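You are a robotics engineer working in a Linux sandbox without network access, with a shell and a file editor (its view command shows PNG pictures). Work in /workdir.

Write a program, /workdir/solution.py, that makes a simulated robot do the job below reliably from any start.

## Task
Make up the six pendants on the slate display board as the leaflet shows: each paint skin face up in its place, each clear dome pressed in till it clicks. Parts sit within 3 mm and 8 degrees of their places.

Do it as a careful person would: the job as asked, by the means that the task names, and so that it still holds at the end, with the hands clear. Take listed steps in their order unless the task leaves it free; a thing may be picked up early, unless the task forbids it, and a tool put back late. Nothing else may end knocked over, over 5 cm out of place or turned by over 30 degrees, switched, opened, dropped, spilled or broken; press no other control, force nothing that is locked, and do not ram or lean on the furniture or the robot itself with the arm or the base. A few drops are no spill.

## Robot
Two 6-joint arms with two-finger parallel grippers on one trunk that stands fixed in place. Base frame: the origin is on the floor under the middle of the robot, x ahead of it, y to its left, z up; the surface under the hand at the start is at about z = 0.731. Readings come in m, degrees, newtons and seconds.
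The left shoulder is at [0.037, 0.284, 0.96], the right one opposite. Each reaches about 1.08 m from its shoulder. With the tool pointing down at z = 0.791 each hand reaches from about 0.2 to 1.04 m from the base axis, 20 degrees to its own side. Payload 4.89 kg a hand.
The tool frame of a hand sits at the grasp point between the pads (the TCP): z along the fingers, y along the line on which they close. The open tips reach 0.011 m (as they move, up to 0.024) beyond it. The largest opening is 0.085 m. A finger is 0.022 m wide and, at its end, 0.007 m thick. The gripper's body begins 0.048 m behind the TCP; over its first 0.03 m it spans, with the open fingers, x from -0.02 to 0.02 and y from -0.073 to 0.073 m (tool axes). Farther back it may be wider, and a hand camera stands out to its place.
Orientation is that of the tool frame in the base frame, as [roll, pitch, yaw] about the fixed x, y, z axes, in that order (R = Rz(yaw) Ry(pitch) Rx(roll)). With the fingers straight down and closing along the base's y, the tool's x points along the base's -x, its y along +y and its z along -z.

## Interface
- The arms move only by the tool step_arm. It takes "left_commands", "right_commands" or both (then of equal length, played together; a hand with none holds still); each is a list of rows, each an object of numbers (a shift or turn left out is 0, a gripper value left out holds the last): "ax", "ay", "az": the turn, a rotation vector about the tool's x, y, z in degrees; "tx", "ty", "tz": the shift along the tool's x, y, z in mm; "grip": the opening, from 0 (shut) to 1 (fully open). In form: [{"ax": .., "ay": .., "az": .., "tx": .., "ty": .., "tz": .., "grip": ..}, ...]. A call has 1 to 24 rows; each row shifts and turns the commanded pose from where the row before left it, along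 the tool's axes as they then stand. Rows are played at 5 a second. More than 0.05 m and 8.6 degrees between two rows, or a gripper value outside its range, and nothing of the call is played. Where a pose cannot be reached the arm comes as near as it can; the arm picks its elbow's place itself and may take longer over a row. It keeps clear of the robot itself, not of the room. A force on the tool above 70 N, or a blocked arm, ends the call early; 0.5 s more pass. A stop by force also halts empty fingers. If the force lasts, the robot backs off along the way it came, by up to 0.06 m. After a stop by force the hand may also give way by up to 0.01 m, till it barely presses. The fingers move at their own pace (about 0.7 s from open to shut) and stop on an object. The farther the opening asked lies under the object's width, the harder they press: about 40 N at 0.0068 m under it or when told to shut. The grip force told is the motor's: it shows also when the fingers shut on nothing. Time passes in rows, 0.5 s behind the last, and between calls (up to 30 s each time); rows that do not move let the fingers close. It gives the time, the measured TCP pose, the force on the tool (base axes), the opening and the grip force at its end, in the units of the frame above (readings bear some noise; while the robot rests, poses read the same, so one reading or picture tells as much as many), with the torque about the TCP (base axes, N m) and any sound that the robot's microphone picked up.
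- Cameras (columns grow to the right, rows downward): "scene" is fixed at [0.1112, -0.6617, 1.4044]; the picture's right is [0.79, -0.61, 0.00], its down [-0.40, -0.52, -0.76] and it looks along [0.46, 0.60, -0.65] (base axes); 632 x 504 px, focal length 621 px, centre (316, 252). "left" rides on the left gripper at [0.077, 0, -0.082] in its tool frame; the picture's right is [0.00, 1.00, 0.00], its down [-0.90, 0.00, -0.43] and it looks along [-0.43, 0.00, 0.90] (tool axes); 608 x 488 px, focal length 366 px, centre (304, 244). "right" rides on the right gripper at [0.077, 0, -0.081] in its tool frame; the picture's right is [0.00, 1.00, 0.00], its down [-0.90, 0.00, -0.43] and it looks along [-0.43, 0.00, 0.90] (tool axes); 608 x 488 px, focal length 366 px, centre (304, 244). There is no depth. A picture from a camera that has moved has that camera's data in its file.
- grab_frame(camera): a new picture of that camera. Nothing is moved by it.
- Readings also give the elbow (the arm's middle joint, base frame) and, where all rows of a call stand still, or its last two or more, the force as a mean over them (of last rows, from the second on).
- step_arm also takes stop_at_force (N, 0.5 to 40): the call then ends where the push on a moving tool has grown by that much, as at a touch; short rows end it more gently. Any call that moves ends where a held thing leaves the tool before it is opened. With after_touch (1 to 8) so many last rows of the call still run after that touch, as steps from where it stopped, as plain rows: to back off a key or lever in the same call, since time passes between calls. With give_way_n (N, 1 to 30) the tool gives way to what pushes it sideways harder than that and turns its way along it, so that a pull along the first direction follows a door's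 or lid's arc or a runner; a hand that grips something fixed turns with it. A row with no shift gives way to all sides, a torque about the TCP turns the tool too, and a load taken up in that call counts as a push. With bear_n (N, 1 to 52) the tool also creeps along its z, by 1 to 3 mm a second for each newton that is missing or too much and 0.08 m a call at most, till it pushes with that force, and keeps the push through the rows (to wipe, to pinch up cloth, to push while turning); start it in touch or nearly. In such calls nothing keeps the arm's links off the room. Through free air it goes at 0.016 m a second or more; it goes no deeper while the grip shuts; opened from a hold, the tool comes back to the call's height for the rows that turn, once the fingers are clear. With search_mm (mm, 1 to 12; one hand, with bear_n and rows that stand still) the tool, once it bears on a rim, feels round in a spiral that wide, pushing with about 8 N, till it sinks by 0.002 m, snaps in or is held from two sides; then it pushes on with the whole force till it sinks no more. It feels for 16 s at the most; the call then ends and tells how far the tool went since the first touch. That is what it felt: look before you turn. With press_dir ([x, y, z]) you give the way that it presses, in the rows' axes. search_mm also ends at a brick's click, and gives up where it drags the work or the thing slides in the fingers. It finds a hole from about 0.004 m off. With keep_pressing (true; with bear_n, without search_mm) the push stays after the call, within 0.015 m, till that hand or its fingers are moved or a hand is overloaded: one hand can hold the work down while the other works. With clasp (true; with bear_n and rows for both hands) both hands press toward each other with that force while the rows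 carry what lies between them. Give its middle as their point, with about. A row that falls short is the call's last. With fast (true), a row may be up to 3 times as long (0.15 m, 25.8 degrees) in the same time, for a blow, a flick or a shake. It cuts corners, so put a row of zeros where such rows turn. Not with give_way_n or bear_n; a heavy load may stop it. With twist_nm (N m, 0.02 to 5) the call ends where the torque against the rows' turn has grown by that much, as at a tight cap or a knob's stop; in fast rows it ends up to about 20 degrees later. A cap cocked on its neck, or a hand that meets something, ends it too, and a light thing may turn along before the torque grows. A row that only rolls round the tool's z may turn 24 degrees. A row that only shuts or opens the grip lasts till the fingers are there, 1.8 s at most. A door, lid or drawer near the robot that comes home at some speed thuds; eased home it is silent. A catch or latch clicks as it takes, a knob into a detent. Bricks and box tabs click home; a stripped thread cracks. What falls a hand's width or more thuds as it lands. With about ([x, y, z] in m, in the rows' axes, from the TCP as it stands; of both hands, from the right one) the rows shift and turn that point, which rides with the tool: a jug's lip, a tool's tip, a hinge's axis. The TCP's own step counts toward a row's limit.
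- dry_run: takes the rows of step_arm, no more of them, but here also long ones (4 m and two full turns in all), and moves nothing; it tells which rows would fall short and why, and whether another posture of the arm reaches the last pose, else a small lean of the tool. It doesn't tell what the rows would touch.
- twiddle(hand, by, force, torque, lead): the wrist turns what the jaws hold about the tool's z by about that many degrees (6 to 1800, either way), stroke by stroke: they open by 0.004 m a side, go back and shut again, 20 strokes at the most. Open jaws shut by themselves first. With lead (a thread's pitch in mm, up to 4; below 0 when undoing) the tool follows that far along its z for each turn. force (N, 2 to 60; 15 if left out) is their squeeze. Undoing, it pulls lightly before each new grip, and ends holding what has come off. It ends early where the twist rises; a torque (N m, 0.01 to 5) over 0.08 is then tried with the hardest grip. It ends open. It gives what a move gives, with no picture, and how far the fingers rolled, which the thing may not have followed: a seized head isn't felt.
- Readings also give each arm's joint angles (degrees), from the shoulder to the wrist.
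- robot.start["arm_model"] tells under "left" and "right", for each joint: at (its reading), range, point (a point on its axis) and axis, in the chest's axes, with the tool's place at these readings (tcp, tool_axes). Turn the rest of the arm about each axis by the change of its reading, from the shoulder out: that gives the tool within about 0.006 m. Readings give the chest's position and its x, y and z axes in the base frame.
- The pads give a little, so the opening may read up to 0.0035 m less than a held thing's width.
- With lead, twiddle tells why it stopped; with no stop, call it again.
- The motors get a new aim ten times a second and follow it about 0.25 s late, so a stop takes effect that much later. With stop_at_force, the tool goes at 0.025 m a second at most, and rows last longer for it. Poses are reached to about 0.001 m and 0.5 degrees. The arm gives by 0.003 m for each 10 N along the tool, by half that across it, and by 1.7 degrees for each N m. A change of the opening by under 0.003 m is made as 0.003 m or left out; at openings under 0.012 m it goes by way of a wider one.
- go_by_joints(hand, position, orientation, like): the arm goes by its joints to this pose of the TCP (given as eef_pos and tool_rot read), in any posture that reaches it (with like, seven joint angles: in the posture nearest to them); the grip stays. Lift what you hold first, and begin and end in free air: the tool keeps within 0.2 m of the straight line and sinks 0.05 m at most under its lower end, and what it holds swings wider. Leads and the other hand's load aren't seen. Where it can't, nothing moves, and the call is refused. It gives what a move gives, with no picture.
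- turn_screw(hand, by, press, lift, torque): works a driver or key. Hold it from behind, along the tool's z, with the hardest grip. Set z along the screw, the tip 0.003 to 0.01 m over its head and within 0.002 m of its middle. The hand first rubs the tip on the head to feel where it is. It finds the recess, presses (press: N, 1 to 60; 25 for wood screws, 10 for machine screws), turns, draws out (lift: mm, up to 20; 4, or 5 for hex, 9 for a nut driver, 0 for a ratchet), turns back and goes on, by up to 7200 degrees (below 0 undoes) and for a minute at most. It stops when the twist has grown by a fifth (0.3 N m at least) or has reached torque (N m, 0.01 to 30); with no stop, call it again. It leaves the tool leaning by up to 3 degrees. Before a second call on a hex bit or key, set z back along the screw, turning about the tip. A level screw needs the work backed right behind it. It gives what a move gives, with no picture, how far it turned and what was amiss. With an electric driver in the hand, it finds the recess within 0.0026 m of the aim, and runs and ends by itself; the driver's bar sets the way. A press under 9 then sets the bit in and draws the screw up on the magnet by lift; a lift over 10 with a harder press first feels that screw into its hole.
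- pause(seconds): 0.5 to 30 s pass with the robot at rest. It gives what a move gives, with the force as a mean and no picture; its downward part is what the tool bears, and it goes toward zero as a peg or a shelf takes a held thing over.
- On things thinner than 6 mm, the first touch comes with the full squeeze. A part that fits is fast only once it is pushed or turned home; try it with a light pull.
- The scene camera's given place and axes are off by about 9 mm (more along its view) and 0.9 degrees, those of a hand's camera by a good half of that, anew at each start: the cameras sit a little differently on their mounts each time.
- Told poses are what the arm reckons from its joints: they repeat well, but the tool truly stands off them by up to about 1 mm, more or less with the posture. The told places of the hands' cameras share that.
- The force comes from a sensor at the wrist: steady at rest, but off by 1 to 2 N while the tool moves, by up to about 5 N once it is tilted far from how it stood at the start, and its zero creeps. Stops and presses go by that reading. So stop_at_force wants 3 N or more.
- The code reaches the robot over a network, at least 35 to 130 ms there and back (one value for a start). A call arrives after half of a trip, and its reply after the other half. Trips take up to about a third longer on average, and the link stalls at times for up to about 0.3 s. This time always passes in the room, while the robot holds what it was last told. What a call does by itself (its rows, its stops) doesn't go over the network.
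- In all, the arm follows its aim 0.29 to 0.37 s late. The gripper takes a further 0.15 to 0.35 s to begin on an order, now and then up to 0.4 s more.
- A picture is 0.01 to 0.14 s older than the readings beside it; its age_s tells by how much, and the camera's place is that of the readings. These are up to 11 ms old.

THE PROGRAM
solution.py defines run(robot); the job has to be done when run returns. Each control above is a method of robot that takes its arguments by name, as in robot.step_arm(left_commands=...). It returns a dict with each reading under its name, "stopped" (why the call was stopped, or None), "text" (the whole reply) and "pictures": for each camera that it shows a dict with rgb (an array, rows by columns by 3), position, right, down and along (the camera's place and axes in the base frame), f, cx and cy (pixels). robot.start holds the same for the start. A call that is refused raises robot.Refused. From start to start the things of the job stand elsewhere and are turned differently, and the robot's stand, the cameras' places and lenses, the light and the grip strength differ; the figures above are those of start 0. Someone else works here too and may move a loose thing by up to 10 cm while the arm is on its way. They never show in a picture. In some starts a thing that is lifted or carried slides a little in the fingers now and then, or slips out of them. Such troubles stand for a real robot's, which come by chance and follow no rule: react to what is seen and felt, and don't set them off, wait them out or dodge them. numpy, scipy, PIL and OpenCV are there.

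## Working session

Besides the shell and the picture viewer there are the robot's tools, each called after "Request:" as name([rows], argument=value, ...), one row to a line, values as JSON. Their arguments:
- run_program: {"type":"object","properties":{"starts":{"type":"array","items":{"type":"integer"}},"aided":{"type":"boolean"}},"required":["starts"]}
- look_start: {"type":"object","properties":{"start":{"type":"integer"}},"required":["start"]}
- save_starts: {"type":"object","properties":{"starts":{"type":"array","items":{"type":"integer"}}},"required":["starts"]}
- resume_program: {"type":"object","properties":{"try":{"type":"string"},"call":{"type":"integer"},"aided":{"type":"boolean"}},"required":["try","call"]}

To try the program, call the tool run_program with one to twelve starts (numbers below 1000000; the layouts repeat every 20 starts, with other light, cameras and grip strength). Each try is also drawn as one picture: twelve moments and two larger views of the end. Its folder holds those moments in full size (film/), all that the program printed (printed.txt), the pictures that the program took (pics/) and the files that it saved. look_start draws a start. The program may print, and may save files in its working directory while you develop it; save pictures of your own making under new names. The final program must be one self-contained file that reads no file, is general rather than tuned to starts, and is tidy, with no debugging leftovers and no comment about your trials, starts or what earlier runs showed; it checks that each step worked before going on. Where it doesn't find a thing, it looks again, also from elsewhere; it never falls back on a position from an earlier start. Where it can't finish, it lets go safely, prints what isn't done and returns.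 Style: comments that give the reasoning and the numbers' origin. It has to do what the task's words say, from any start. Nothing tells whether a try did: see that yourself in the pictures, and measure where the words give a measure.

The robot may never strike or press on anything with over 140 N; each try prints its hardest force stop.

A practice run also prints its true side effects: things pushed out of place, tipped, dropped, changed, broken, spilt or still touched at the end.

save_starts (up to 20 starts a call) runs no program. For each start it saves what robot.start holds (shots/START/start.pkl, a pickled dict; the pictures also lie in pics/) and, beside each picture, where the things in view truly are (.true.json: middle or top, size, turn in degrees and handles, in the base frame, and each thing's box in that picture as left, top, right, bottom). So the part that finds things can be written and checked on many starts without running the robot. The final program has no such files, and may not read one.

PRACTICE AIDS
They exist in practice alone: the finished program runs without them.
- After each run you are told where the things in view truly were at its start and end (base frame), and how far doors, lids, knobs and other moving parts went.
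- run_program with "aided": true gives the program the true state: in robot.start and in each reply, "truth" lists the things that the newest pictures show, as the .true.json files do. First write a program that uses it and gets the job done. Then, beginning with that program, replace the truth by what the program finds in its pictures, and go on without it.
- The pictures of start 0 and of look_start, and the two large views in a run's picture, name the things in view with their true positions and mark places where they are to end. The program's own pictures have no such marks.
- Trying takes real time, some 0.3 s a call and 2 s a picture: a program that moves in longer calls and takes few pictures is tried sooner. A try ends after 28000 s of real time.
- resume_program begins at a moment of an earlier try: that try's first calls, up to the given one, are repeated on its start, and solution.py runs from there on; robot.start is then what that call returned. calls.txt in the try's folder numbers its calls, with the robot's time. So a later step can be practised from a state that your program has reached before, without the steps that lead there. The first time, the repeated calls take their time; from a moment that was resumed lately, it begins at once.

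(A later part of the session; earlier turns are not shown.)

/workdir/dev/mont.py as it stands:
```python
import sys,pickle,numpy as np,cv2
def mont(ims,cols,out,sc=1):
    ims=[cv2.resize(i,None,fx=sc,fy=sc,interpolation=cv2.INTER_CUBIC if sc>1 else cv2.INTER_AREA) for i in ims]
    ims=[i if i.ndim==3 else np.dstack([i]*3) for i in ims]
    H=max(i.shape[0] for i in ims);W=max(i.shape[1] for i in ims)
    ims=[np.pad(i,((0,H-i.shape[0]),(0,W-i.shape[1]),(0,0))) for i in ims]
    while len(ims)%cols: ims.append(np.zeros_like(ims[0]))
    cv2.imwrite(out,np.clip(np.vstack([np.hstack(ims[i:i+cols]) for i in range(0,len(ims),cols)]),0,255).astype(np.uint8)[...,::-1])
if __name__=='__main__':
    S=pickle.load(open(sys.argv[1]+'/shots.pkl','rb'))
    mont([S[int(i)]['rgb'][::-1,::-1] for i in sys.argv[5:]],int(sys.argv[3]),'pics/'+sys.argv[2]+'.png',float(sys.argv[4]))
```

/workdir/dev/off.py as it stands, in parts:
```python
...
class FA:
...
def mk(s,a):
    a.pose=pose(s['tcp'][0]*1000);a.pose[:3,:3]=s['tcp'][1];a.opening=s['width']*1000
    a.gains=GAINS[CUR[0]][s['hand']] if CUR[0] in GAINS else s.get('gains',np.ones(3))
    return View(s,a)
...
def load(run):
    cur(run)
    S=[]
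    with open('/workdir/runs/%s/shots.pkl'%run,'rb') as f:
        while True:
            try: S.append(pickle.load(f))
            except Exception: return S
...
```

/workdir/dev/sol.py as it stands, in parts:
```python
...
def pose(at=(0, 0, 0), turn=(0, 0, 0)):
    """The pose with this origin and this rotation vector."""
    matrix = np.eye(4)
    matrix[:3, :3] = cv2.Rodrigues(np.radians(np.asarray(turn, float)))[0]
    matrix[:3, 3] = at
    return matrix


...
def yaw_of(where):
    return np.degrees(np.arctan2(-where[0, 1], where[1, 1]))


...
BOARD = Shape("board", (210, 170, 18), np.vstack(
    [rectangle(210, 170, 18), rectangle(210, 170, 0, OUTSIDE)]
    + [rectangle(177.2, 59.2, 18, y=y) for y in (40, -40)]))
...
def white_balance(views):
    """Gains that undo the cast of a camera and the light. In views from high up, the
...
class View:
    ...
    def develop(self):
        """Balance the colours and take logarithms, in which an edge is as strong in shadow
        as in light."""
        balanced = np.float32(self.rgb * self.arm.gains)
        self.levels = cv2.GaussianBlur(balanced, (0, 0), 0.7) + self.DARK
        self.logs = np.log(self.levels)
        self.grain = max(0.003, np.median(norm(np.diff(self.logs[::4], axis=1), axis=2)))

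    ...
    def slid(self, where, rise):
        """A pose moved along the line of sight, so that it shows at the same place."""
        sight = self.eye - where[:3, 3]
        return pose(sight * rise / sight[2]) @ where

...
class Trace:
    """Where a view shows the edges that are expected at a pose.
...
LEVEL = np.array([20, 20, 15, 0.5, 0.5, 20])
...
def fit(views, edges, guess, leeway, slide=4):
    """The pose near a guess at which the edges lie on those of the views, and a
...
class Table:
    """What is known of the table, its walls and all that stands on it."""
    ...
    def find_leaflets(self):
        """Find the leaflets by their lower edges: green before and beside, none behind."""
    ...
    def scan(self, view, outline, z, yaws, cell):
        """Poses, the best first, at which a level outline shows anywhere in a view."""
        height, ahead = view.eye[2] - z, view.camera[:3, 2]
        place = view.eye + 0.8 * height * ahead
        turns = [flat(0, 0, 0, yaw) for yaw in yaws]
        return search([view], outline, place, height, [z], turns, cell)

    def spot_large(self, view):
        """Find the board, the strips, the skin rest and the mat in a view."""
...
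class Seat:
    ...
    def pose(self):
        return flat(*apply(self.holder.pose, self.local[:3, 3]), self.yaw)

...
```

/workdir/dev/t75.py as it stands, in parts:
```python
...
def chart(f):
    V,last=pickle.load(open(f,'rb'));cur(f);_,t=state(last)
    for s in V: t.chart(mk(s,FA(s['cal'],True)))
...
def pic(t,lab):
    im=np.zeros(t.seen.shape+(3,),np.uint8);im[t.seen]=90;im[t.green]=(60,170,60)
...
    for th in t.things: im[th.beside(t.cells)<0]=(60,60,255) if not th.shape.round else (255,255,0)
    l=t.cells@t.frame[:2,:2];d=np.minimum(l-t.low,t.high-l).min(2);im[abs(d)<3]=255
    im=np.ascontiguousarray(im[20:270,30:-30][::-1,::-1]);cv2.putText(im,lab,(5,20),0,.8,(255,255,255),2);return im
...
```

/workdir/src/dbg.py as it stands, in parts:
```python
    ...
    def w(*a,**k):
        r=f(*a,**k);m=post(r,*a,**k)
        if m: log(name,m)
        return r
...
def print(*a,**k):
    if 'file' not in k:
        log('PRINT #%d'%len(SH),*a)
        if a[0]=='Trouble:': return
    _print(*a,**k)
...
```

View /workdir/pics/m286.png

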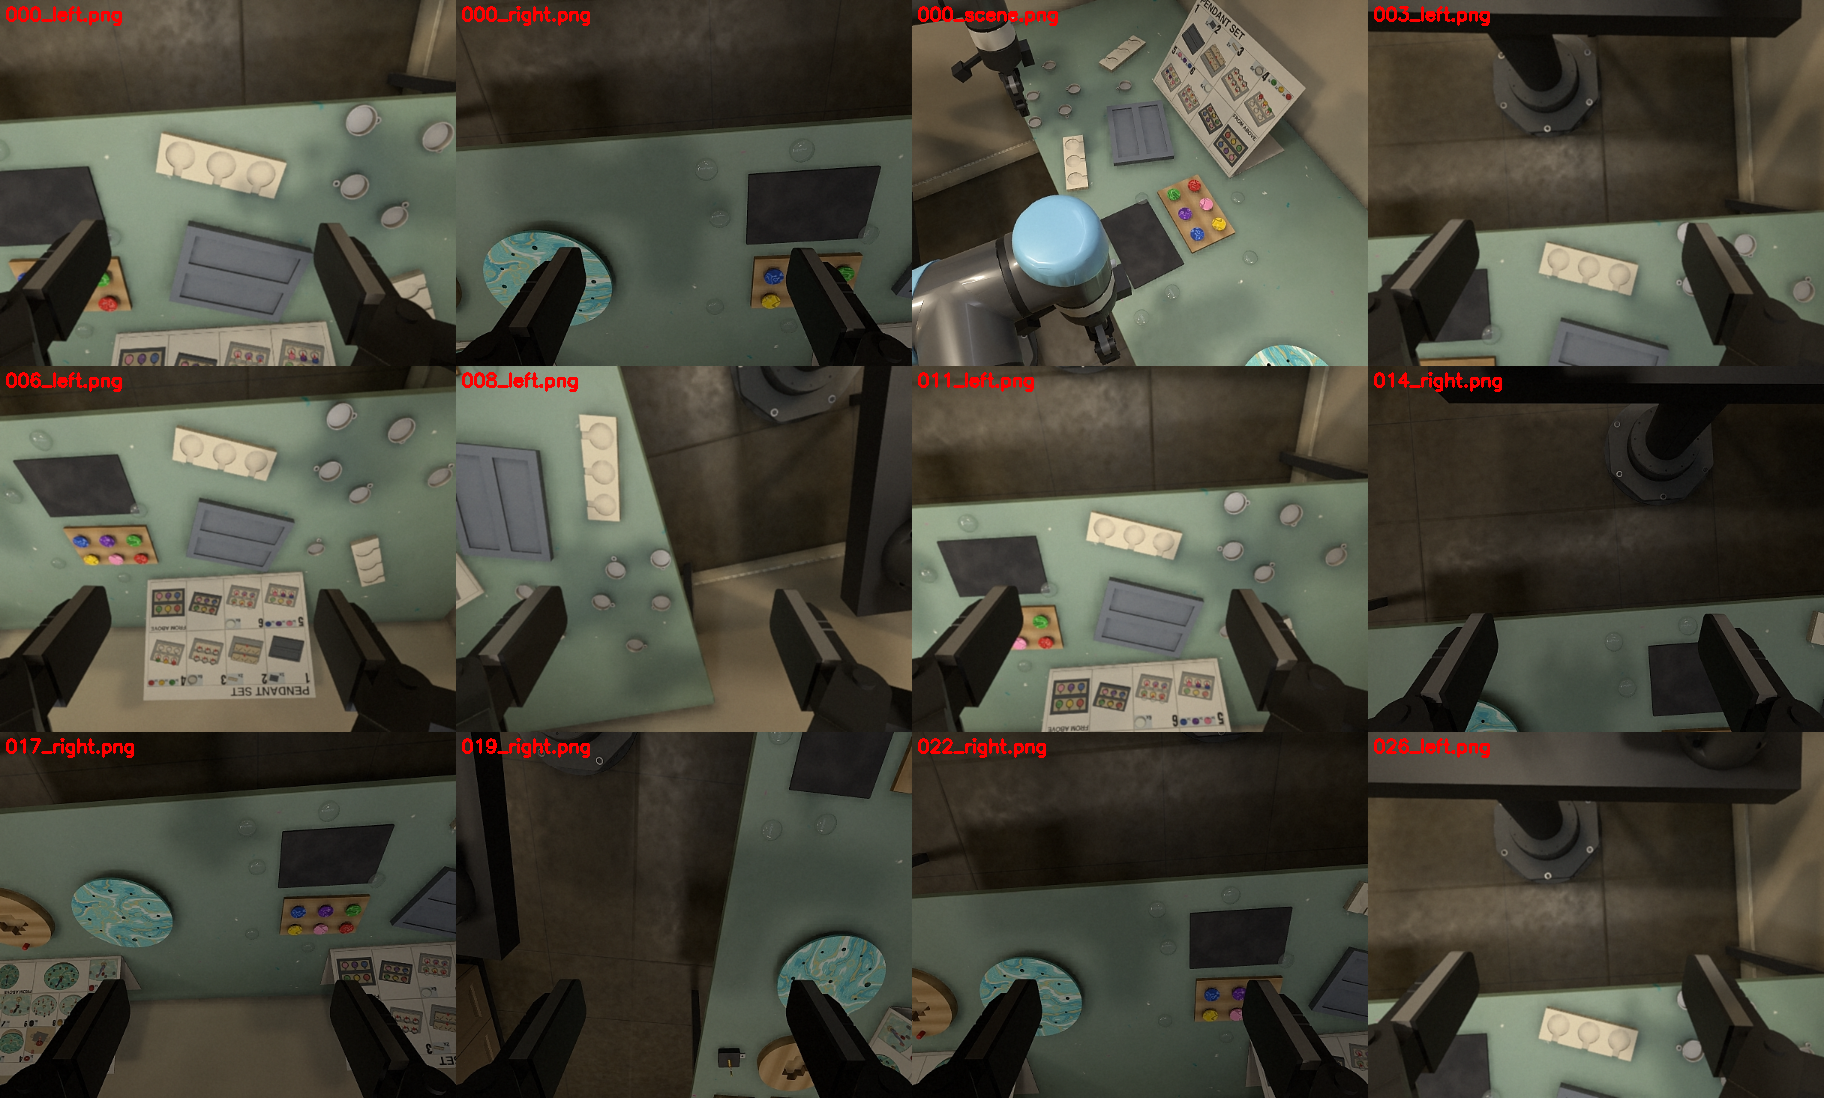

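```bash
cd /workdir; sed -n 398,470p src/p3.py; cat dev/off.py; cat dev/t75.py; cat src/dbg.py
```

```text
    def spot_large(self, view):
        """Find the board, the strips, the skin rest and the mat in a view."""
        found = []
        for shape in (BOARD, STRIP, REST, MAT):
            ways = 2 if shape is STRIP else 1
            guesses = self.scan(view, shape.outline, self.z, np.arange(0, 180 * ways, 3), 3.2)
            for guess in guesses[:3 * ways]:
                if any(thing.beside(guess[:3, 3]) < 0 for thing in found
                       if shape is not STRIP or thing.shape is STRIP):
                    continue
                where, score = max((fit([view], shape.edges, view.slid(guess, rise), LEVEL)
                                    for rise in (0, -12, 12)), key=SCORE)
                hue, saturation, logs = view.colour(where, 20, shape.height)
                wooden = saturation > 0.3 and abs(hue - WOOD_HUE) < 15
                dark = logs.mean() < np.median(view.logs[view.clear > 0]) - 0.1 and not wooden
                # A bare rectangle is easily mimicked, so it must fit well and have its colour.
                plain = {REST: wooden and score > 0.75, MAT: dark and score > 0.8}
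                if plain.get(shape, score > 0.7) and Trace(view, shape.edges, where).share > 0.7:
                    if self.surveyed and shape is not STRIP:
                        where = flat(*view.slid(where, self.z - where[2, 3])[:3, 3], yaw_of(where))
                    found.append(self.enter(view, shape, where))
        return found

    def identify(self, view, point):
        """Tell which round part shows at a point, if any: its shape, pose and paint."""
        where = pose(point)
        if paint_of([view], raised(where, -SKIN.height)):
            found, score = self.settle(view, SKIN, point)
            paint = paint_of([view], found)
            return (SKIN, found, paint) if paint and score > 0.4 else None
        cup, cup_score = self.settle(view, BEZEL, point)
        # Glass shows the colour of what is under it; a bezel is grey and has its loop.
        inside = greenness(view.colour(where, 11, 0)[2])
        outside = greenness(sample(view.logs, view.project(apply(where, circle(26, 0)[:, :3]))))
        opaque = inside < 0.4 * np.percentile(outside, 15) and np.percentile(outside, 15) > 0.055
        if cup_score > CHANCE:
            cup, loop = turned_to_loop([view], cup)
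            if opaque or cup_score + loop > 1.25:
                return BEZEL, cup, None
        found, score = self.settle(view, DOME, point)
        return (DOME, found, None) if score > 0.52 and not opaque else None

    def spot_round(self, view):
        """Find the loose bezels, skins and domes in a view."""
        cell, found = max(0.8, (view.eye[2] - self.z) / 330), []
        # Rings of several sizes, for the three kinds lying higher or lower than 12 mm.
        rings = [ring for radius in (17, 18.5, 20, 21.5)
                 for ring in self.scan(view, circle(radius, 0), self.z + 12, [0], cell)[:20]]
        # Pockets, and parts that sit in them, are rings too.
        taken = [apply(strip.pose @ pocket, (0, 0, 4)) for strip in self.all(STRIP)
                 for pocket in POCKETS]
        taken += [apply(thing.pose, (0, 0, 10)) for thing in self.all(BEZEL) if thing.seated]
        taken = [(point, 12) for point in taken]
        for ring in rings:
            point = ring[:3, 3]
            local, sight = apply(inv(self.frame), point)[:2], unit(view.eye - point)
            if (any(norm(np.cross(other - point, sight)) < gap for other, gap in taken)
                    or (local < self.low - 10).any() or (local > self.high + 10).any()
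                    or self.clearance(np.linspace(point, view.eye, 40)).min() < 8
                    or not view.shows(apply(ring, BEZEL.hull * (1, 1, 0))).all()):
                continue
            identity = self.identify(view, point)
            taken.append((point, 26 if identity else 3))
            if identity:
                found.append(self.enter(view, *identity))
        return found

    def spot(self, view, large=True, keep=None):
        """Bring the things up to date with a view. A loose part is dropped from the
        list when a good look at its place no longer shows it."""
        found = (self.spot_large(view) if large else []) + self.spot_round(view)
        for thing in list(self.things):
            shape = thing.shape
import pickle,sys,time
from sol import *
from mont import mont
np.set_printoptions(precision=2,suppress=True,linewidth=170)
cv2.setNumThreads(1)
import os
GAINS=pickle.load(open('gains.pkl','rb')) if os.path.exists('gains.pkl') else {};CUR=[None]
def cur(r): CUR[0]=r.split('start')[-1].split('/')[-1]
class FA:
    def __init__(s,cal=np.zeros(6),c=False): s.mount_error=pose(cal[:3],cal[3:]);s.calibrated=c;s.gains=np.ones(3)
def mk(s,a):
    a.pose=pose(s['tcp'][0]*1000);a.pose[:3,:3]=s['tcp'][1];a.opening=s['width']*1000
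    a.gains=GAINS[CUR[0]][s['hand']] if CUR[0] in GAINS else s.get('gains',np.ones(3))
    return View(s,a)
def draw(v,items,sc=1,box=None,mask=True,gain=1.3):
    im=np.clip(v.rgb*gain,0,255).astype(np.uint8)
    if mask: im[cv2.morphologyEx(v.clear,cv2.MORPH_GRADIENT,np.ones((2,2),np.uint8))>0]=(0,120,255)
    im=cv2.resize(im,None,fx=sc,fy=sc,interpolation=cv2.INTER_CUBIC)
    for e,w,*lab in items:
        t=Trace(v,e,w)
        if not t.usable: continue
        uv=v.project(apply(w,t.points))
        for u,k in zip(uv,t.weights): cv2.circle(im,tuple(np.round((u+.5)*sc-.5).astype(int)),1 if sc>1 else 0,(255,0,0) if k<.4 else (255,255,0),-1)
        if lab: cv2.putText(im,lab[0],tuple((uv.mean(0)*sc+[-20,-18]).astype(int)),0,.4,(255,80,255),1)
    if box:
        c=(v.project(apply(items[0][1],[[0,0,5]]))[0]*sc).astype(int);im=np.pad(im,((box,box),(box,box),(0,0)))[max(0,c[1]):c[1]+2*box,max(0,c[0]):c[0]+2*box]
    return im
def load(run):
    cur(run)
    S=[]
    with open('/workdir/runs/%s/shots.pkl'%run,'rb') as f:
        while True:
            try: S.append(pickle.load(f))
            except Exception: return S
SHAPES={s.name:s for s in (BOARD,STRIP,BEZEL,SKIN,DOME,REST,MAT)}
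def state(s):
    v=mk(s,FA(s['cal'],s['calibrated']));t=Table();t.z=s['z'];t.frame,t.low,t.high,t.leaflets=s['frame'];t.surveyed=True
    for n,w,c,se in s['things']:
        th=Thing(SHAPES[n],w,c);th.seated=se;t.things.append(th)
    return v,t
KEY={'strip':'display strip','bezel':'bezel','skin':'skin disc','dome':'dome','board':'display board'}
def trues(s,name):
    o=[]
    for t in s['truth'] or []:
        if 'centre' in t and KEY[name] in t['name']:
            c=np.array(t['centre'])*1000.
            if name=='bezel': c=c-apply(flat(0,0,0,t['yaw']),(0,4.8,0))
            o.append(dict(t,c=c,pose=flat(c[0],c[1],t['foot_top_z'][0]*1000,t['yaw'])))
    return o
def runs(*pre):
    import glob
    return [d.split('/')[-1] for p in pre for d in sorted(glob.glob('/workdir/runs/%s*'%p))]
class FR:
    Refused=ValueError
    def __init__(s,n): s.start=pickle.load(open('/workdir/shots/%d/start.pkl'%(n%20),'rb'))
def job(run,i,S=None):
    cur(run);S=S or load(run);j=Job(FR(int(run.split('start')[1])));v,t=state(S[i]);keep=t.frame,t.low,t.high
    for s in S[:i]:
        if s['why'].endswith('survey') or 'survey/sweep' in s['why']:
            cal=[x['cal'] for x in S if x['hand']==s['hand']][-1];t.chart(mk(s,FA(cal,True)))
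    t.frame,t.low,t.high=keep;j.table=j.arm.table=j.arm.other.table=t;j.board.part=t.all(BOARD)[0]
    for a in (j.arm,j.arm.other):
        B=a.bays();a.bay=a.pose=a.aim=[b for b,r in zip(B,a.room(B)) if r>10][0]
    for seat in j.seats:
        if seat.parent.part:
            for th in t.all(seat.shape):
                if th.seated and apart(th.pose,seat.pose)<8: seat.part=th
    return j
def cases(name,*pre):
    import glob
    for p in pre or ('',):
        for f in sorted(glob.glob('sets/%s*'%p)):
            for c in pickle.load(open(f,'rb')):
                if c[2]==name: cur(c[0]);yield c
def locs(*pre):
    import glob
    for p in pre or ('',):
        for f in sorted(glob.glob('locs/%s*'%p)):
            for r,i,n,x,y,yaw,col,sp,S in pickle.load(open(f,'rb')):
                cur(r);V=[state(s)[0] for s in S];tb=state(S[-1])[1];q=min(tb.all(SHAPES[n]),key=lambda t:norm(t.middle[:2]-(x,y)));q.spread=sp
                T=[t for s in S for t in trues(s,n) if norm(t['c'][:2]-(x,y))<sp*1.6 and not(t['tilt']<2 and t['c'][2]>tb.z+25)]
                yield r,i,V,tb,q,list({tuple(np.round(t['c'])):t for t in T}.values())
from off import *
import glob
def chart(f):
    V,last=pickle.load(open(f,'rb'));cur(f);_,t=state(last)
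    for s in V: t.chart(mk(s,FA(s['cal'],True)))
    t.find_leaflets();t.find_clutter();return t
def pic(t,lab):
    im=np.zeros(t.seen.shape+(3,),np.uint8);im[t.seen]=90;im[t.green]=(60,170,60)
    im[t.clearance(np.dstack([t.cells,np.full(t.seen.shape,t.z+1)]))<=0,0]=230
    for th in t.things: im[th.beside(t.cells)<0]=(60,60,255) if not th.shape.round else (255,255,0)
    l=t.cells@t.frame[:2,:2];d=np.minimum(l-t.low,t.high-l).min(2);im[abs(d)<3]=255
    im=np.ascontiguousarray(im[20:270,30:-30][::-1,::-1]);cv2.putText(im,lab,(5,20),0,.8,(255,255,255),2);return im
if __name__=='__main__':
    F=['survs/'+a for a in sys.argv[1:]]
    mont([pic(chart(f),f[6:]) for f in F],4,'/workdir/pics/a.png',.75)


import pickle,time,sys,traceback
LOG=open('log.txt','w');SH=[];ST={'t':0,'t0':time.time()}
def log(*a): print('%6.1f'%ST['t'],*a,file=LOG,flush=True)
np.set_printoptions(precision=2,suppress=True,linewidth=220)
def P(w): return '(%.1f %.1f %.1f y%.1f t%.1f)'%(*w[:3,3],yaw_of(w),tilt_of(w))
def pic(self):
    r=self.robot.grab_frame(camera=self.name);p=r["pictures"][self.name];ST['truth']=r.get('truth') or []
    d=dict(p,hand=self.name,tcp=(self.pose[:3,3]/1000,self.pose[:3,:3]),width=self.opening/1000,cal=offset(np.eye(4),self.mount_error),calibrated=self.calibrated,gains=self.gains,truth=r.get('truth'),z=self.table.z,
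           things=[(t.shape.name,t.pose.copy(),t.colour,t.seated) for t in self.table.things],held=self.held and (self.held.shape.name,self.in_hand.copy()),
           frame=(self.table.frame,self.table.low,self.table.high,self.table.leaflets))
    d['why']='/'.join(f.name for f in traceback.extract_stack()[-7:-1] if f.name not in('w','attempt','work','look_at','look_from','<genexpr>'))
    with open('shots.pkl','ab') as f: pickle.dump(d,f)
    SH.append(0);v=View(p,self);v.idx=len(SH)-1
    return v
Arm.picture=pic
def near(w,name):
    o=[]
    for t in ST.get('truth',[]):
        if 'centre' in t and name in t['name']:
            c=np.array(t['centre'])*1000
            if name=='bezel': c=c-apply(flat(0,0,0,t['yaw']),(0,4.8,0))
            if norm(c[:2]-w[:2,3])<20: o.append('TRUE d(%.1f %.1f) foot%.0f y%d t%d'%(*(w[:2,3]-c[:2]),t['foot_top_z'][0]*1000,t['yaw'],t['tilt']))
    return ' '.join(o)
def wrap(cls,name,post):
    f=getattr(cls,name)
    def w(*a,**k):
        r=f(*a,**k);m=post(r,*a,**k)
        if m: log(name,m)
        return r
    setattr(cls,name,w)
_fit=fit;FITS=[]
def fit(*a,**k):
    r=_fit(*a,**k);FITS.append(r);del FITS[:-40];return r
def rd(r,s,rep):
    ST['t']=rep['time'];ST['F']=rep[s.name+'_ft_force']
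    st=rep.get('stopped')
    if rep.get('heard') or (st and 'as was asked' not in st): return '%s %s F%s'%(rep.get('heard'),st,ST['F'])
wrap(Arm,'read',rd)
wrap(Arm,'calibrate',lambda r,s,t:'%s %s on %s %s %s'%(s.name,offset(np.eye(4),s.mount_error),t.shape.name,P(t.pose),near(t.pose,t.shape.name)))
wrap(Arm,'lower',lambda r,s,*a:'touch %s tips %.1f'%(r,apply(s.pose,(0,0,tip_of(s.opening)))[2]-s.table.z)+(' foot %.1f'%((s.pose@s.in_hand)[2,3]-s.table.z) if s.held else ''))
wrap(Job,'survey',lambda r,s:'z %.1f '%s.table.z+' '.join('%s(%d,%d)'%(t.colour or t.shape.name,*t.pose[:2,3]) for t in s.table.things))
wrap(Job,'find',lambda r,s,seat:'=== %s try %d #%d %s'%(seat.name,seat.tries,len(SH),P(r.pose)))
wrap(Job,'examine',lambda r,s,t:'#%d %s level %s %s'%(len(SH)-1,P(t.part.pose),t.part.level,near(t.part.pose,t.part.shape.name)))
_pick=Job.pick
def pick(s,t,*a):
    log('pick',t.arm.name,'cost %.1f open %.0f tool'%(t.cost,t.opening),P(t.part.pose@t.grasp),'->',P(t.place@t.grasp))
    FITS.clear()
    try: return _pick(s,t,*a)
    finally: log('picked #%d'%(len(SH)-1),' '.join('%s %.2f'%(P(f[0]),f[1]) for f in FITS),FITS and near(FITS[-1][0],t.part.shape.name))
Job.pick=pick
_ch=Job.check_hold
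def ch(s,*a):
    b=s.arm.in_hand.copy();FITS.clear();r=_ch(s,*a);h=s.arm.in_hand
    log('hold #%d w%.1f'%(r.idx,s.arm.opening),'at',h[:3,3],'d',h[:3,3]-b[:3,3],'rot',b[:3,:3]@offset(b,h)[3:],'sc %.2f %.2f'%(FITS[0][1],max(f[1] for f in FITS)));return r
Job.check_hold=ch
wrap(Job,'locate_holder',lambda r,s,seat,v:'#%d %s %.2f %s'%(v[0].idx,P(FITS[-1][0]),FITS[-1][1],near(FITS[-1][0],seat.holder.shape.name)))
wrap(Job,'sits',lambda r,s,seat,p:'%s #%d %s %.2f %s'%(r,len(SH)-1,offset(seat.pose,p.pose),0,near(p.pose,p.shape.name)))
wrap(Job,'press',lambda r,s,seat:str(r))
wrap(Job,'drag',lambda r,s,p:'DRAGGED '+P(p.pose))
_loc=Table.locate
def loc(s,v,p):
    m='LOC%d '%len(v)+'%s %d %d %.0f %.0f %.0f %s %d'%(p.shape.name,v[0].idx,v[1].idx,*p.middle[:2],yaw_of(p.pose),p.colour,p.spread);sp=p.spread
    r=_loc(s,v,p)
    if sp>22 or not r or not p.level and tilt_of(p.pose)>5: log(m,r)
    return r
Table.locate=loc
wrap(Job,'straighten',lambda r,s,seat,p:'yaw error %.1f'%wrapped(yaw_of(p.pose)-seat.yaw))
wrap(Job,'gather',lambda r,s,seat:'GATHERED')
wrap(Job,'lay_down',lambda r,s,p:'LAID '+P(p))
_fo=Arm.follow
def fo(s,path,*a):
    try: return _fo(s,path,*a)
    except Trouble as e:
        if 'short' in str(e): log('SHORT',s.name,P(path[-1]),'got',P(s.pose),offset(path[-1],s.pose),ST['F'],'room %.0f reach %.0f'%(s.room(path).min(),s.posture(np.array(path))[2].min()),'/'.join(f.name for f in traceback.extract_stack()[-6:-1]))
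        raise
Arm.follow=fo
_print=print
def print(*a,**k):
    if 'file' not in k:
        log('PRINT #%d'%len(SH),*a)
        if a[0]=='Trouble:': return
    _print(*a,**k)
def run(robot):
    try: Job(robot).work()
    except BaseException: log(traceback.format_exc());raise
    finally: log('END real %.0f cpu %.0f pics %d'%(time.time()-ST['t0'],time.process_time(),len(SH)))
```

```bash
cd /workdir; cat src/p2.py
```

```text
# -------------------------------------------------------------------- vision

def tip_of(opening):
    """How far the tips stand beyond the TCP. They swing on links; fitted to touches."""
    return np.sqrt(57.5 ** 2 - (opening / 2 - 5.6) ** 2) - 33.3


def sample(image, pixels):
    """The image's values at an array of fractional (column, row) places."""
    grid = pixels.reshape(len(pixels), -1, 2).astype(np.float32)
    values = cv2.remap(image, grid, None, cv2.INTER_LINEAR)
    return values.reshape(pixels.shape[:-1] + image.shape[2:])


def greenness(logs):
    return logs[..., 1] - (logs[..., 0] + logs[..., 2]) / 2


def white_balance(views):
    """Gains that undo the cast of a camera and the light. In views from high up, the
    greenest of the common colours is the table top's, and that is known."""
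    colours = np.vstack([cv2.blur(view.rgb, (6, 6))[::6, ::6].reshape(-1, 3) for view in views])
    logs = np.log(colours[colours.mean(axis=1) > min(28, colours.mean() / 2)] + 2.0)
    tints = logs - logs.mean(axis=1, keepdims=True)
    tint = np.median(tints[greenness(tints) >= np.percentile(greenness(tints), 80)], axis=0)
    for _ in range(6):
        tint = np.average(tints, 0, np.exp(-np.sum((tints - tint) ** 2, axis=1) / 0.04 ** 2))
    return np.exp(TOP_TINT - tint)


class View:
    """One picture of a hand's camera."""

    DARK = 20  # grey levels added before the logarithm, so that grain in the dark stays small

    def __init__(self, picture, arm):
        self.arm, self.tool, self.rgb = arm, arm.pose, picture["rgb"]
        self.told = pose(np.array(picture["position"]) * 1000)
        axes = np.transpose([picture[axis] for axis in ("right", "down", "along")])
        self.told[:3, :3] = Rotation.from_matrix(axes).as_matrix()
        self.focus = picture["f"]
        self.centre = np.array([picture["cx"], picture["cy"]]) - 0.5
        self.develop()
        self.clear = np.zeros(self.rgb.shape[:2], np.uint8)
        self.clear[4:-4, 4:-4] = 1
        # Boxes round each finger and its links; wider while the camera's place is unsure.
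        half, tip, spare = arm.opening / 2, tip_of(arm.opening), 1 if arm.calibrated else 6
        for depth, across, along in ((11, (half, half + 9), (tip - 40, tip)),
                                     (8, (half + 5, half + 16), (tip - 42, tip - 8)),
                                     (15, (half + 3, half + 26), (-60, tip - 42))):
            for side in (-1, 1):
                box = itertools.product((-depth - spare, depth + spare),
                                        (side * (across[0] - spare), side * (across[1] + spare)),
                                        (along[0], along[1] + spare))
                self.blank(self.clear, apply(self.tool, list(box)))

    def develop(self):
        """Balance the colours and take logarithms, in which an edge is as strong in shadow
        as in light."""
        balanced = np.float32(self.rgb * self.arm.gains)
        self.levels = cv2.GaussianBlur(balanced, (0, 0), 0.7) + self.DARK
        self.logs = np.log(self.levels)
        self.grain = max(0.003, np.median(norm(np.diff(self.logs[::4], axis=1), axis=2)))

    @property
    def camera(self):
        return self.told @ self.arm.mount_error

    @property
    def eye(self):
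        return self.camera[:3, 3]

    def project(self, points, camera=None):
        camera = self.camera if camera is None else camera
        local = (points - camera[:3, 3]) @ camera[:3, :3]
        return self.centre + self.focus * local[..., :2] / np.maximum(local[..., 2:], 5)

    def blank(self, mask, points):
        """Strike the convex hull of these points from a mask."""
        cv2.fillConvexPoly(mask, cv2.convexHull(np.int32(np.round(self.project(points)))), 0)

    def without(self, things, edges_only=False):
        """This view with things masked, for measuring what lies behind them; or with only
        their edges masked, so that those are not taken for another's."""
        other, mask = copy.copy(self), np.ones_like(self.clear)
        for thing in things:
            pieces = [thing.shape.hull]
            if edges_only:
                pieces = [edge[:3] + np.outer((-1, 1), edge[3:6])
                          for edge in facing_edges(thing.shape.edges, thing.pose, self.eye)]
            for piece in pieces:
                self.blank(mask, apply(thing.pose, piece))
        margin = np.ones((5, 5) if edges_only else (7, 7), np.uint8)
        other.clear = self.clear & cv2.erode(mask, margin)
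        return other

    def shows(self, points):
        return sample(self.clear, self.project(points)) > 0

    def slid(self, where, rise):
        """A pose moved along the line of sight, so that it shows at the same place."""
        sight = self.eye - where[:3, 3]
        return pose(sight * rise / sight[2]) @ where

    def disc(self, where, radius, z):
        """Pixels on a disc about a pose's axis: those that are not masked, if there are any."""
        points = apply(where, np.vstack([circle(ring, z, count=8 * ring)[:, :3]
                                         for ring in range(1, radius + 1)]))
        shown = self.shows(points)
        return self.project(points[shown | ~shown.any()])

    def colour(self, where, radius, z):
        """Median colour on such a disc: hue, saturation and logarithms."""
        logs = np.median(sample(self.logs, self.disc(where, radius, z)), axis=0)
        rgb = np.maximum(np.exp(logs) - self.DARK, 1)
        hue, saturation, _ = cv2.cvtColor(rgb[None, None], cv2.COLOR_RGB2HSV)[0, 0]
        return hue, saturation, logs

    def streaks(self, where, z, mirroring=False):
        """How far fine bright streaks stand out of the grain on the face of a round part."""
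        grey, kernel = self.logs.mean(axis=2), cv2.getStructuringElement(cv2.MORPH_ELLIPSE, (7, 7))
        bright = cv2.morphologyEx(grey, cv2.MORPH_TOPHAT, kernel)
        if mirroring:  # a flat face shows a lamp as a broad patch, whose ragged rim is no streak
            patch = cv2.dilate(grey - bright, kernel, iterations=4)
            bright[(bright > 0.1) & (patch > grey - 0.08)] = 0
        peaks, usual = np.percentile(sample(bright, self.disc(where, 12, z)), (97, 50))
        return peaks - 3 * usual


class Trace:
    """Where a view shows the edges that are expected at a pose.

    slide lets the whole pattern shift by so many pixels first, which keeps
    single samples from settling on a parallel edge. window is how far, in
    pixels, each sample then looks for itself.
    """

    STEP = 0.5  # pixels between the samples across an edge

    def __init__(self, view, edges, where, window=0.7, slide=0):
        edges = facing_edges(edges, where, view.eye)
        points = apply(where, edges[:, :3])
        used = view.shows(points) if len(edges) else np.zeros(0, bool)
        self.view, self.points = view, edges[used, :3]
        self.share, self.score = used.sum() / max(1, len(edges)), 0.0
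        self.usable = used.sum() >= 8
        if not self.usable:
            return
        pixels = view.project(points[used])
        along = unit(view.project(apply(where, self.points + 0.1 * edges[used, 3:6])) - pixels)
        self.normals = along[:, ::-1] * (1, -1)
        reach = np.ceil(slide + 2 * window + 2)
        across = np.arange(-reach, reach + 0.1, self.STEP)
        patch = sample(view.levels, pixels[:, None, None]
                       + across[:, None, None] * self.normals[:, None, None]
                       + np.array([-1.5, 0, 1.5])[:, None] * along[:, None, None])
        patch /= patch.mean(axis=(1, 2), keepdims=True)
        profile = patch.mean(axis=2)
        slope = norm(profile[:, 2:] - profile[:, :-2], axis=2) + 1e-9
        sideways = norm(patch[:, 1:-1, 2] - patch[:, 1:-1, 0], axis=2) / 3
        across = across[1:-1]
        # An edge counts fully once it stands clear of the grain and runs the right way.
        merit = slope ** 2 / (slope ** 2 + view.grain ** 2 + 4 * sideways ** 2)
        rows, expected = np.arange(len(pixels)), np.zeros(len(pixels))
        if slide:
            ridge = merit * (slope / ndimage.maximum_filter1d(slope, 7, axis=1)) ** 2
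            shifts = np.mgrid[-slide:slide + 1, -slide:slide + 1].reshape(2, -1).T
            moves = shifts[norm(shifts, axis=1) <= slide] @ self.normals.T
            cells = np.round((moves - across[0]) / self.STEP).astype(int)
            expected = moves[np.argmax(ridge[rows, cells].sum(axis=1))]
        crest = np.zeros(slope.shape, bool)
        crest[:, 1:-1] = (slope[:, 1:-1] >= slope[:, :-2]) & (slope[:, 1:-1] > slope[:, 2:])
        liking = crest * merit * np.exp(-0.5 * ((across - expected[:, None]) / (1.5 * window)) ** 2)
        best = np.clip(np.argmax(liking, axis=1), 1, len(across) - 2)
        before, peak, after = (slope[rows, best + i] for i in (-1, 0, 1))
        vertex = (after - before) / np.maximum(2 * (2 * peak - before - after), 1e-9)
        found = across[best] + self.STEP * np.clip(vertex, -1, 1)
        self.targets = pixels + found[:, None] * self.normals
        nearness = np.exp(-0.5 * ((found - expected) / window) ** 2)
        self.weights = (crest * merit)[rows, best] * nearness
        self.score = float(self.weights.mean())

    def misfit(self, where, camera=None):
        """Weighted distances from the edges. Errors along an edge are not independent,
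        so that a view counts like 40 samples with 0.3 pixels of noise."""
        pixels = self.view.project(apply(where, self.points), camera)
        scale = np.sqrt(self.weights * min(1, 40 / len(pixels))) / 0.3
        return scale * np.sum((pixels - self.targets) * self.normals, axis=1)


def improve(residuals, values):
    """One Gauss-Newton step."""
    now = residuals(values)
    slopes = np.transpose([(residuals(values + step) - now) / 0.01
                           for step in 0.01 * np.eye(len(values))])
    return values - np.linalg.lstsq(slopes, now, rcond=None)[0]


# How far a fit may stray from its guess: shifts and turns in the thing's own axes.
LYING = np.array([20, 20, 0.2, 0.3, 0.3, 20])
LEVEL = np.array([20, 20, 15, 0.5, 0.5, 20])
FREE = np.array([20, 20, 15, 15, 15, 20])
SCORE = operator.itemgetter(1)  # of what fit returns
CHANCE = 0.42  # the score that grain and clutter can reach; a thing in plain view has 0.7 or more


def fit(views, edges, guess, leeway, slide=4):
    """The pose near a guess at which the edges lie on those of the views, and a
    score from 0 to 1: the share of them that the views bear out."""
    def placed(values):
        return guess @ pose(values[:3], (*values[3:5], 0)) @ flat(0, 0, 0, values[5])

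    def sized(values):
        return placed(values) @ np.diag([1 + values[6] / 100] * 3 + [1])

    # Light and blur make things seem up to half a percent larger or smaller than they are.
    found, leeway = np.zeros(7), np.r_[leeway, 0.4]
    plan = facing_edges(edges, np.eye(4), OVERHEAD)
    if np.allclose(np.sum(plan[:, :2] * plan[:, 3:5], axis=1), 0):
        leeway[5] = 0.01  # rings show no turn
    for window in (2, 1.5, 1.2, 1, 0.7, 0.7):
        traces = [Trace(view, edges, sized(found), window, slide) for view in views]
        traces, slide = [trace for trace in traces if trace.usable], 0
        if not traces:
            return guess, 0.0
        found = improve(lambda values: np.concatenate(
            [trace.misfit(sized(values)) for trace in traces] + [values / leeway]), found)
    return placed(found), np.prod([trace.score for trace in traces]) ** (1 / len(traces))


def edge_map(view, grid, cell):
    """The edges of a view, redrawn on a level grid of points. Their directions are given
    as doubled angles, so that it doesn't matter which side is the brighter."""
    pixels, height = view.project(grid), view.eye[2] - grid[0, 0, 2]
    # Beyond some 55 degrees from the vertical, things are too distorted to be matched.
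    clear = sample(view.clear, pixels) * (norm(grid - view.eye, axis=2) < 1.75 * height)
    clear = cv2.erode(clear, np.ones((3, 3), np.uint8))
    blur = max(0.3, 0.5 * cell * view.focus / height)
    logs = sample(cv2.GaussianBlur(view.logs, (0, 0), blur), pixels)
    dx, dy = cv2.Scharr(logs, -1, 0, 1), cv2.Scharr(logs, -1, 1, 0)
    energy = np.sum(dx * dx + dy * dy, axis=2)
    floor = 3 * np.percentile(energy[clear > 0], 40) + 1e-6 if clear.any() else 1
    doubled = np.dstack([np.sum(dx * dx - dy * dy, axis=2), np.sum(2 * dx * dy, axis=2)])
    return np.float32(doubled * (clear / (energy + floor))[..., None])


def edge_pattern(view, edges, where, pivot, half, cell):
    """How edges at a pose would show in an edge map through the pivot, half cells round it."""
    edges, sight = facing_edges(edges, where, view.eye), view.eye - apply(where, pivot)
    flatten = where[:3, :3].T @ np.r_[np.eye(2), [-sight[:2] / sight[2]]]
    cells = np.round((edges[:, :3] - pivot) @ flatten / cell).astype(int)
    cells = np.clip(cells, -half, half) + half
    tx, ty = unit(edges[:, 3:6] @ flatten).T
    pattern = np.zeros((2 * half + 1, 2 * half + 1, 2), np.float32)
    np.add.at(pattern, tuple(cells.T), np.c_[ty * ty - tx * tx, -2 * tx * ty] / max(1, len(edges)))
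    return pattern


def search(views, edges, place, spread, heights, turns, cell):
    """Poses, the best first, at which edges agree with all views: within spread of a
    place, at any of these heights and turned in any of these ways."""
    points = facing_edges(edges, np.eye(4), OVERHEAD)[:, :3]
    pivot = np.array([0, 0, points[:, 2].mean()])
    half, reach = int(1.1 * norm(points - pivot, axis=1).max() / cell) + 2, int(spread / cell)
    steps = cell * np.arange(-reach - half, reach + half + 1)
    grid = np.dstack(np.broadcast_arrays(place[0] + steps[:, None], place[1] + steps, pivot[2]))
    turns = [turn @ pose(-pivot) for turn in turns]
    middle = pose((*place[:2], np.mean(heights) + pivot[2]))
    patterns = [np.dstack([edge_pattern(view, edges, middle @ turn, pivot, half, cell)
                           for view in views]) for turn in turns]
    best, which = [], []
    for z in heights:
        seen = np.dstack([edge_map(view, grid + (0, 0, z), cell) for view in views]) / len(views)
        scores = np.array([cv2.matchTemplate(seen, pattern, cv2.TM_CCORR) for pattern in patterns])
        best.append(scores.max(axis=0))
        which.append(scores.argmax(axis=0))
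    best = np.array(best)
    peaks = np.argwhere((best > 0.22) & (best == ndimage.maximum_filter(best, (5, 9, 9))))
    return [pose(grid[i + half, j + half] + (0, 0, heights[k])) @ turns[which[k][i, j]]
            for k, i, j in peaks[np.argsort(-best[tuple(peaks.T)])]]


def loop_score(views, where):
    """How well the better view shows a bezel's loop; its wall may hide it from the other."""
    return max(Trace(view, LOOP, where, 0.8, 1).score for view in views)


def turned_to_loop(views, where):
    """A bezel's pose, turned about its axis to where the views show the loop, and how well."""
    turns = (where @ flat(0, 0, 0, yaw) for yaw in range(0, 360, 3))
    return max(((turned, loop_score(views, turned)) for turned in turns), key=SCORE)
```

```bash
cd /workdir/dev; cat > t80.py <<'E'
from off import *
from t75 import pic
S=load('035_start286')[:8]
t=Table();V=[]
for h in ('left','right'):
    a=FA();vs=[]
    for s in S:
        if s['hand']==h:
            s=dict(s,gains=np.ones(3));vs.append(mk(s,a))
    a.gains=white_balance(vs);print(h,a.gains)
    for v in vs: v.develop()
    V+=vs
for v in V:
    t.chart(v);f=t.spot_large(v);print([ (x.shape.name,x.pose[:3,3]) for x in f],t.low,t.high,yaw_of(t.frame))
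t.find_leaflets();print([l[:3,3] for l in t.leaflets])
for i in (1,3):
    v=V[i]
    for g in t.scan(v,BOARD.outline,t.z,np.arange(0,180,3),3.2)[:3]:
        r=[fit([v],BOARD.edges,v.slid(g,rise),LEVEL) for rise in (0,-12,12)]
        print(i,g[:3,3],yaw_of(g),[(w[:3,3],round(s,2),round(Trace(v,BOARD.edges,w).share,2)) for w,s in r],v.grain)
print([x for x in S[1]['truth'] if 'board' in x['name']])
mont([pic(t,'286')],1,'/workdir/pics/a.png',1.5)
E
python t80.py
```

```text
left [1.01 1.01 0.98]
right [1.02 1.01 0.97]
[('strip', array([585.68, 201.57, 733.15]))] [495.  30.] [765. 425.] -0.0
[('strip', array([584.33, 206.25, 726.19])), ('strip', array([867.31, 562.68, 730.9 ])), ('skin rest', array([819.56, -61.67, 722.62])), ('mat', array([660.89, -76.88, 721.96]))] [ 485. -425.] [1160.  845.] -0.0
[('strip', array([584.33, 206.25, 726.19]))] [ 485. -425.] [1160.  860.] -0.0
[('strip', array([584.33, 206.25, 726.19]))] [ 500.06 -459.29] [1187.61  831.73] 2.0
[] [ 500.06 -506.58] [1187.61  831.73] 2.0
[('skin rest', array([833.61, -55.87, 733.22])), ('mat', array([678.16, -73.56, 728.68]))] [ 508.62 -982.88] [1217.83  804.23] 4.0
[] [  508.62 -1027.94] [1217.83  804.23] 4.0
[('mat', array([678.16, -73.56, 728.68]))] [  508.62 -1027.94] [1217.83  804.23] 4.0
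[array([935., 195.,   0.]), array([1235., -240.,    0.])]
1 [767.71 236.05 735.  ] 75.0 [(array([776.69, 233.44, 733.01]), np.float64(0.53), np.float64(1.0)), (array([775.17, 237.79, 723.66]), np.float64(0.51), np.float64(1.0)), (array([760.71, 237.73, 750.87]), np.float64(0.51), np.float64(1.0))] 0.011674983
1 [690.91 255.25 735.  ] 75.0 [(array([696.74, 257.51, 725.79]), np.float64(0.42), np.float64(1.0)), (array([698.59, 258.47, 723.85]), np.float64(0.43), np.float64(1.0)), (array([684.57, 253.79, 739.64]), np.float64(0.35), np.float64(1.0))] 0.011674983
1 [841.31 216.85 735.  ] 75.0 [(array([839.51, 219.08, 743.71]), np.float64(0.42), np.float64(1.0)), (array([848.7 , 217.93, 722.34]), np.float64(0.45), np.float64(1.0)), (array([833.98, 217.83, 748.61]), np.float64(0.41), np.float64(1.0))] 0.011674983
3 [769.12 234.59 735.  ] 75.0 [(array([774.7 , 235.01, 726.6 ]), np.float64(0.5), np.float64(1.0)), (array([775.28, 234.99, 726.08]), np.float64(0.5), np.float64(1.0)), (array([753.95, 231.88, 745.48]), np.float64(0.47), np.float64(1.0))] 0.012707567
3 [695.52 253.79 735.  ] 75.0 [(array([698.86, 255.37, 725.71]), np.float64(0.4), np.float64(1.0)), (array([699.51, 255.48, 724.95]), np.float64(0.4), np.float64(1.0)), (array([687.15, 251.64, 740.65]), np.float64(0.33), np.float64(1.0))] 0.012707567
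3 [842.72 215.39 735.  ] 75.0 [(array([847.84, 214.82, 726.71]), np.float64(0.38), np.float64(1.0)), (array([843.98, 216.68, 723.9 ]), np.float64(0.41), np.float64(1.0)), (array([827.44, 211.65, 745.31]), np.float64(0.35), np.float64(1.0))] 0.012707567
[{'name': 'slate display board', 'centre': [0.801, 0.242, 0.736], 'size': [0.21, 0.17, 0.018], 'yaw': -104.0, 'tilt': 0, 'foot_top_z': [0.727, 0.745]}]
```

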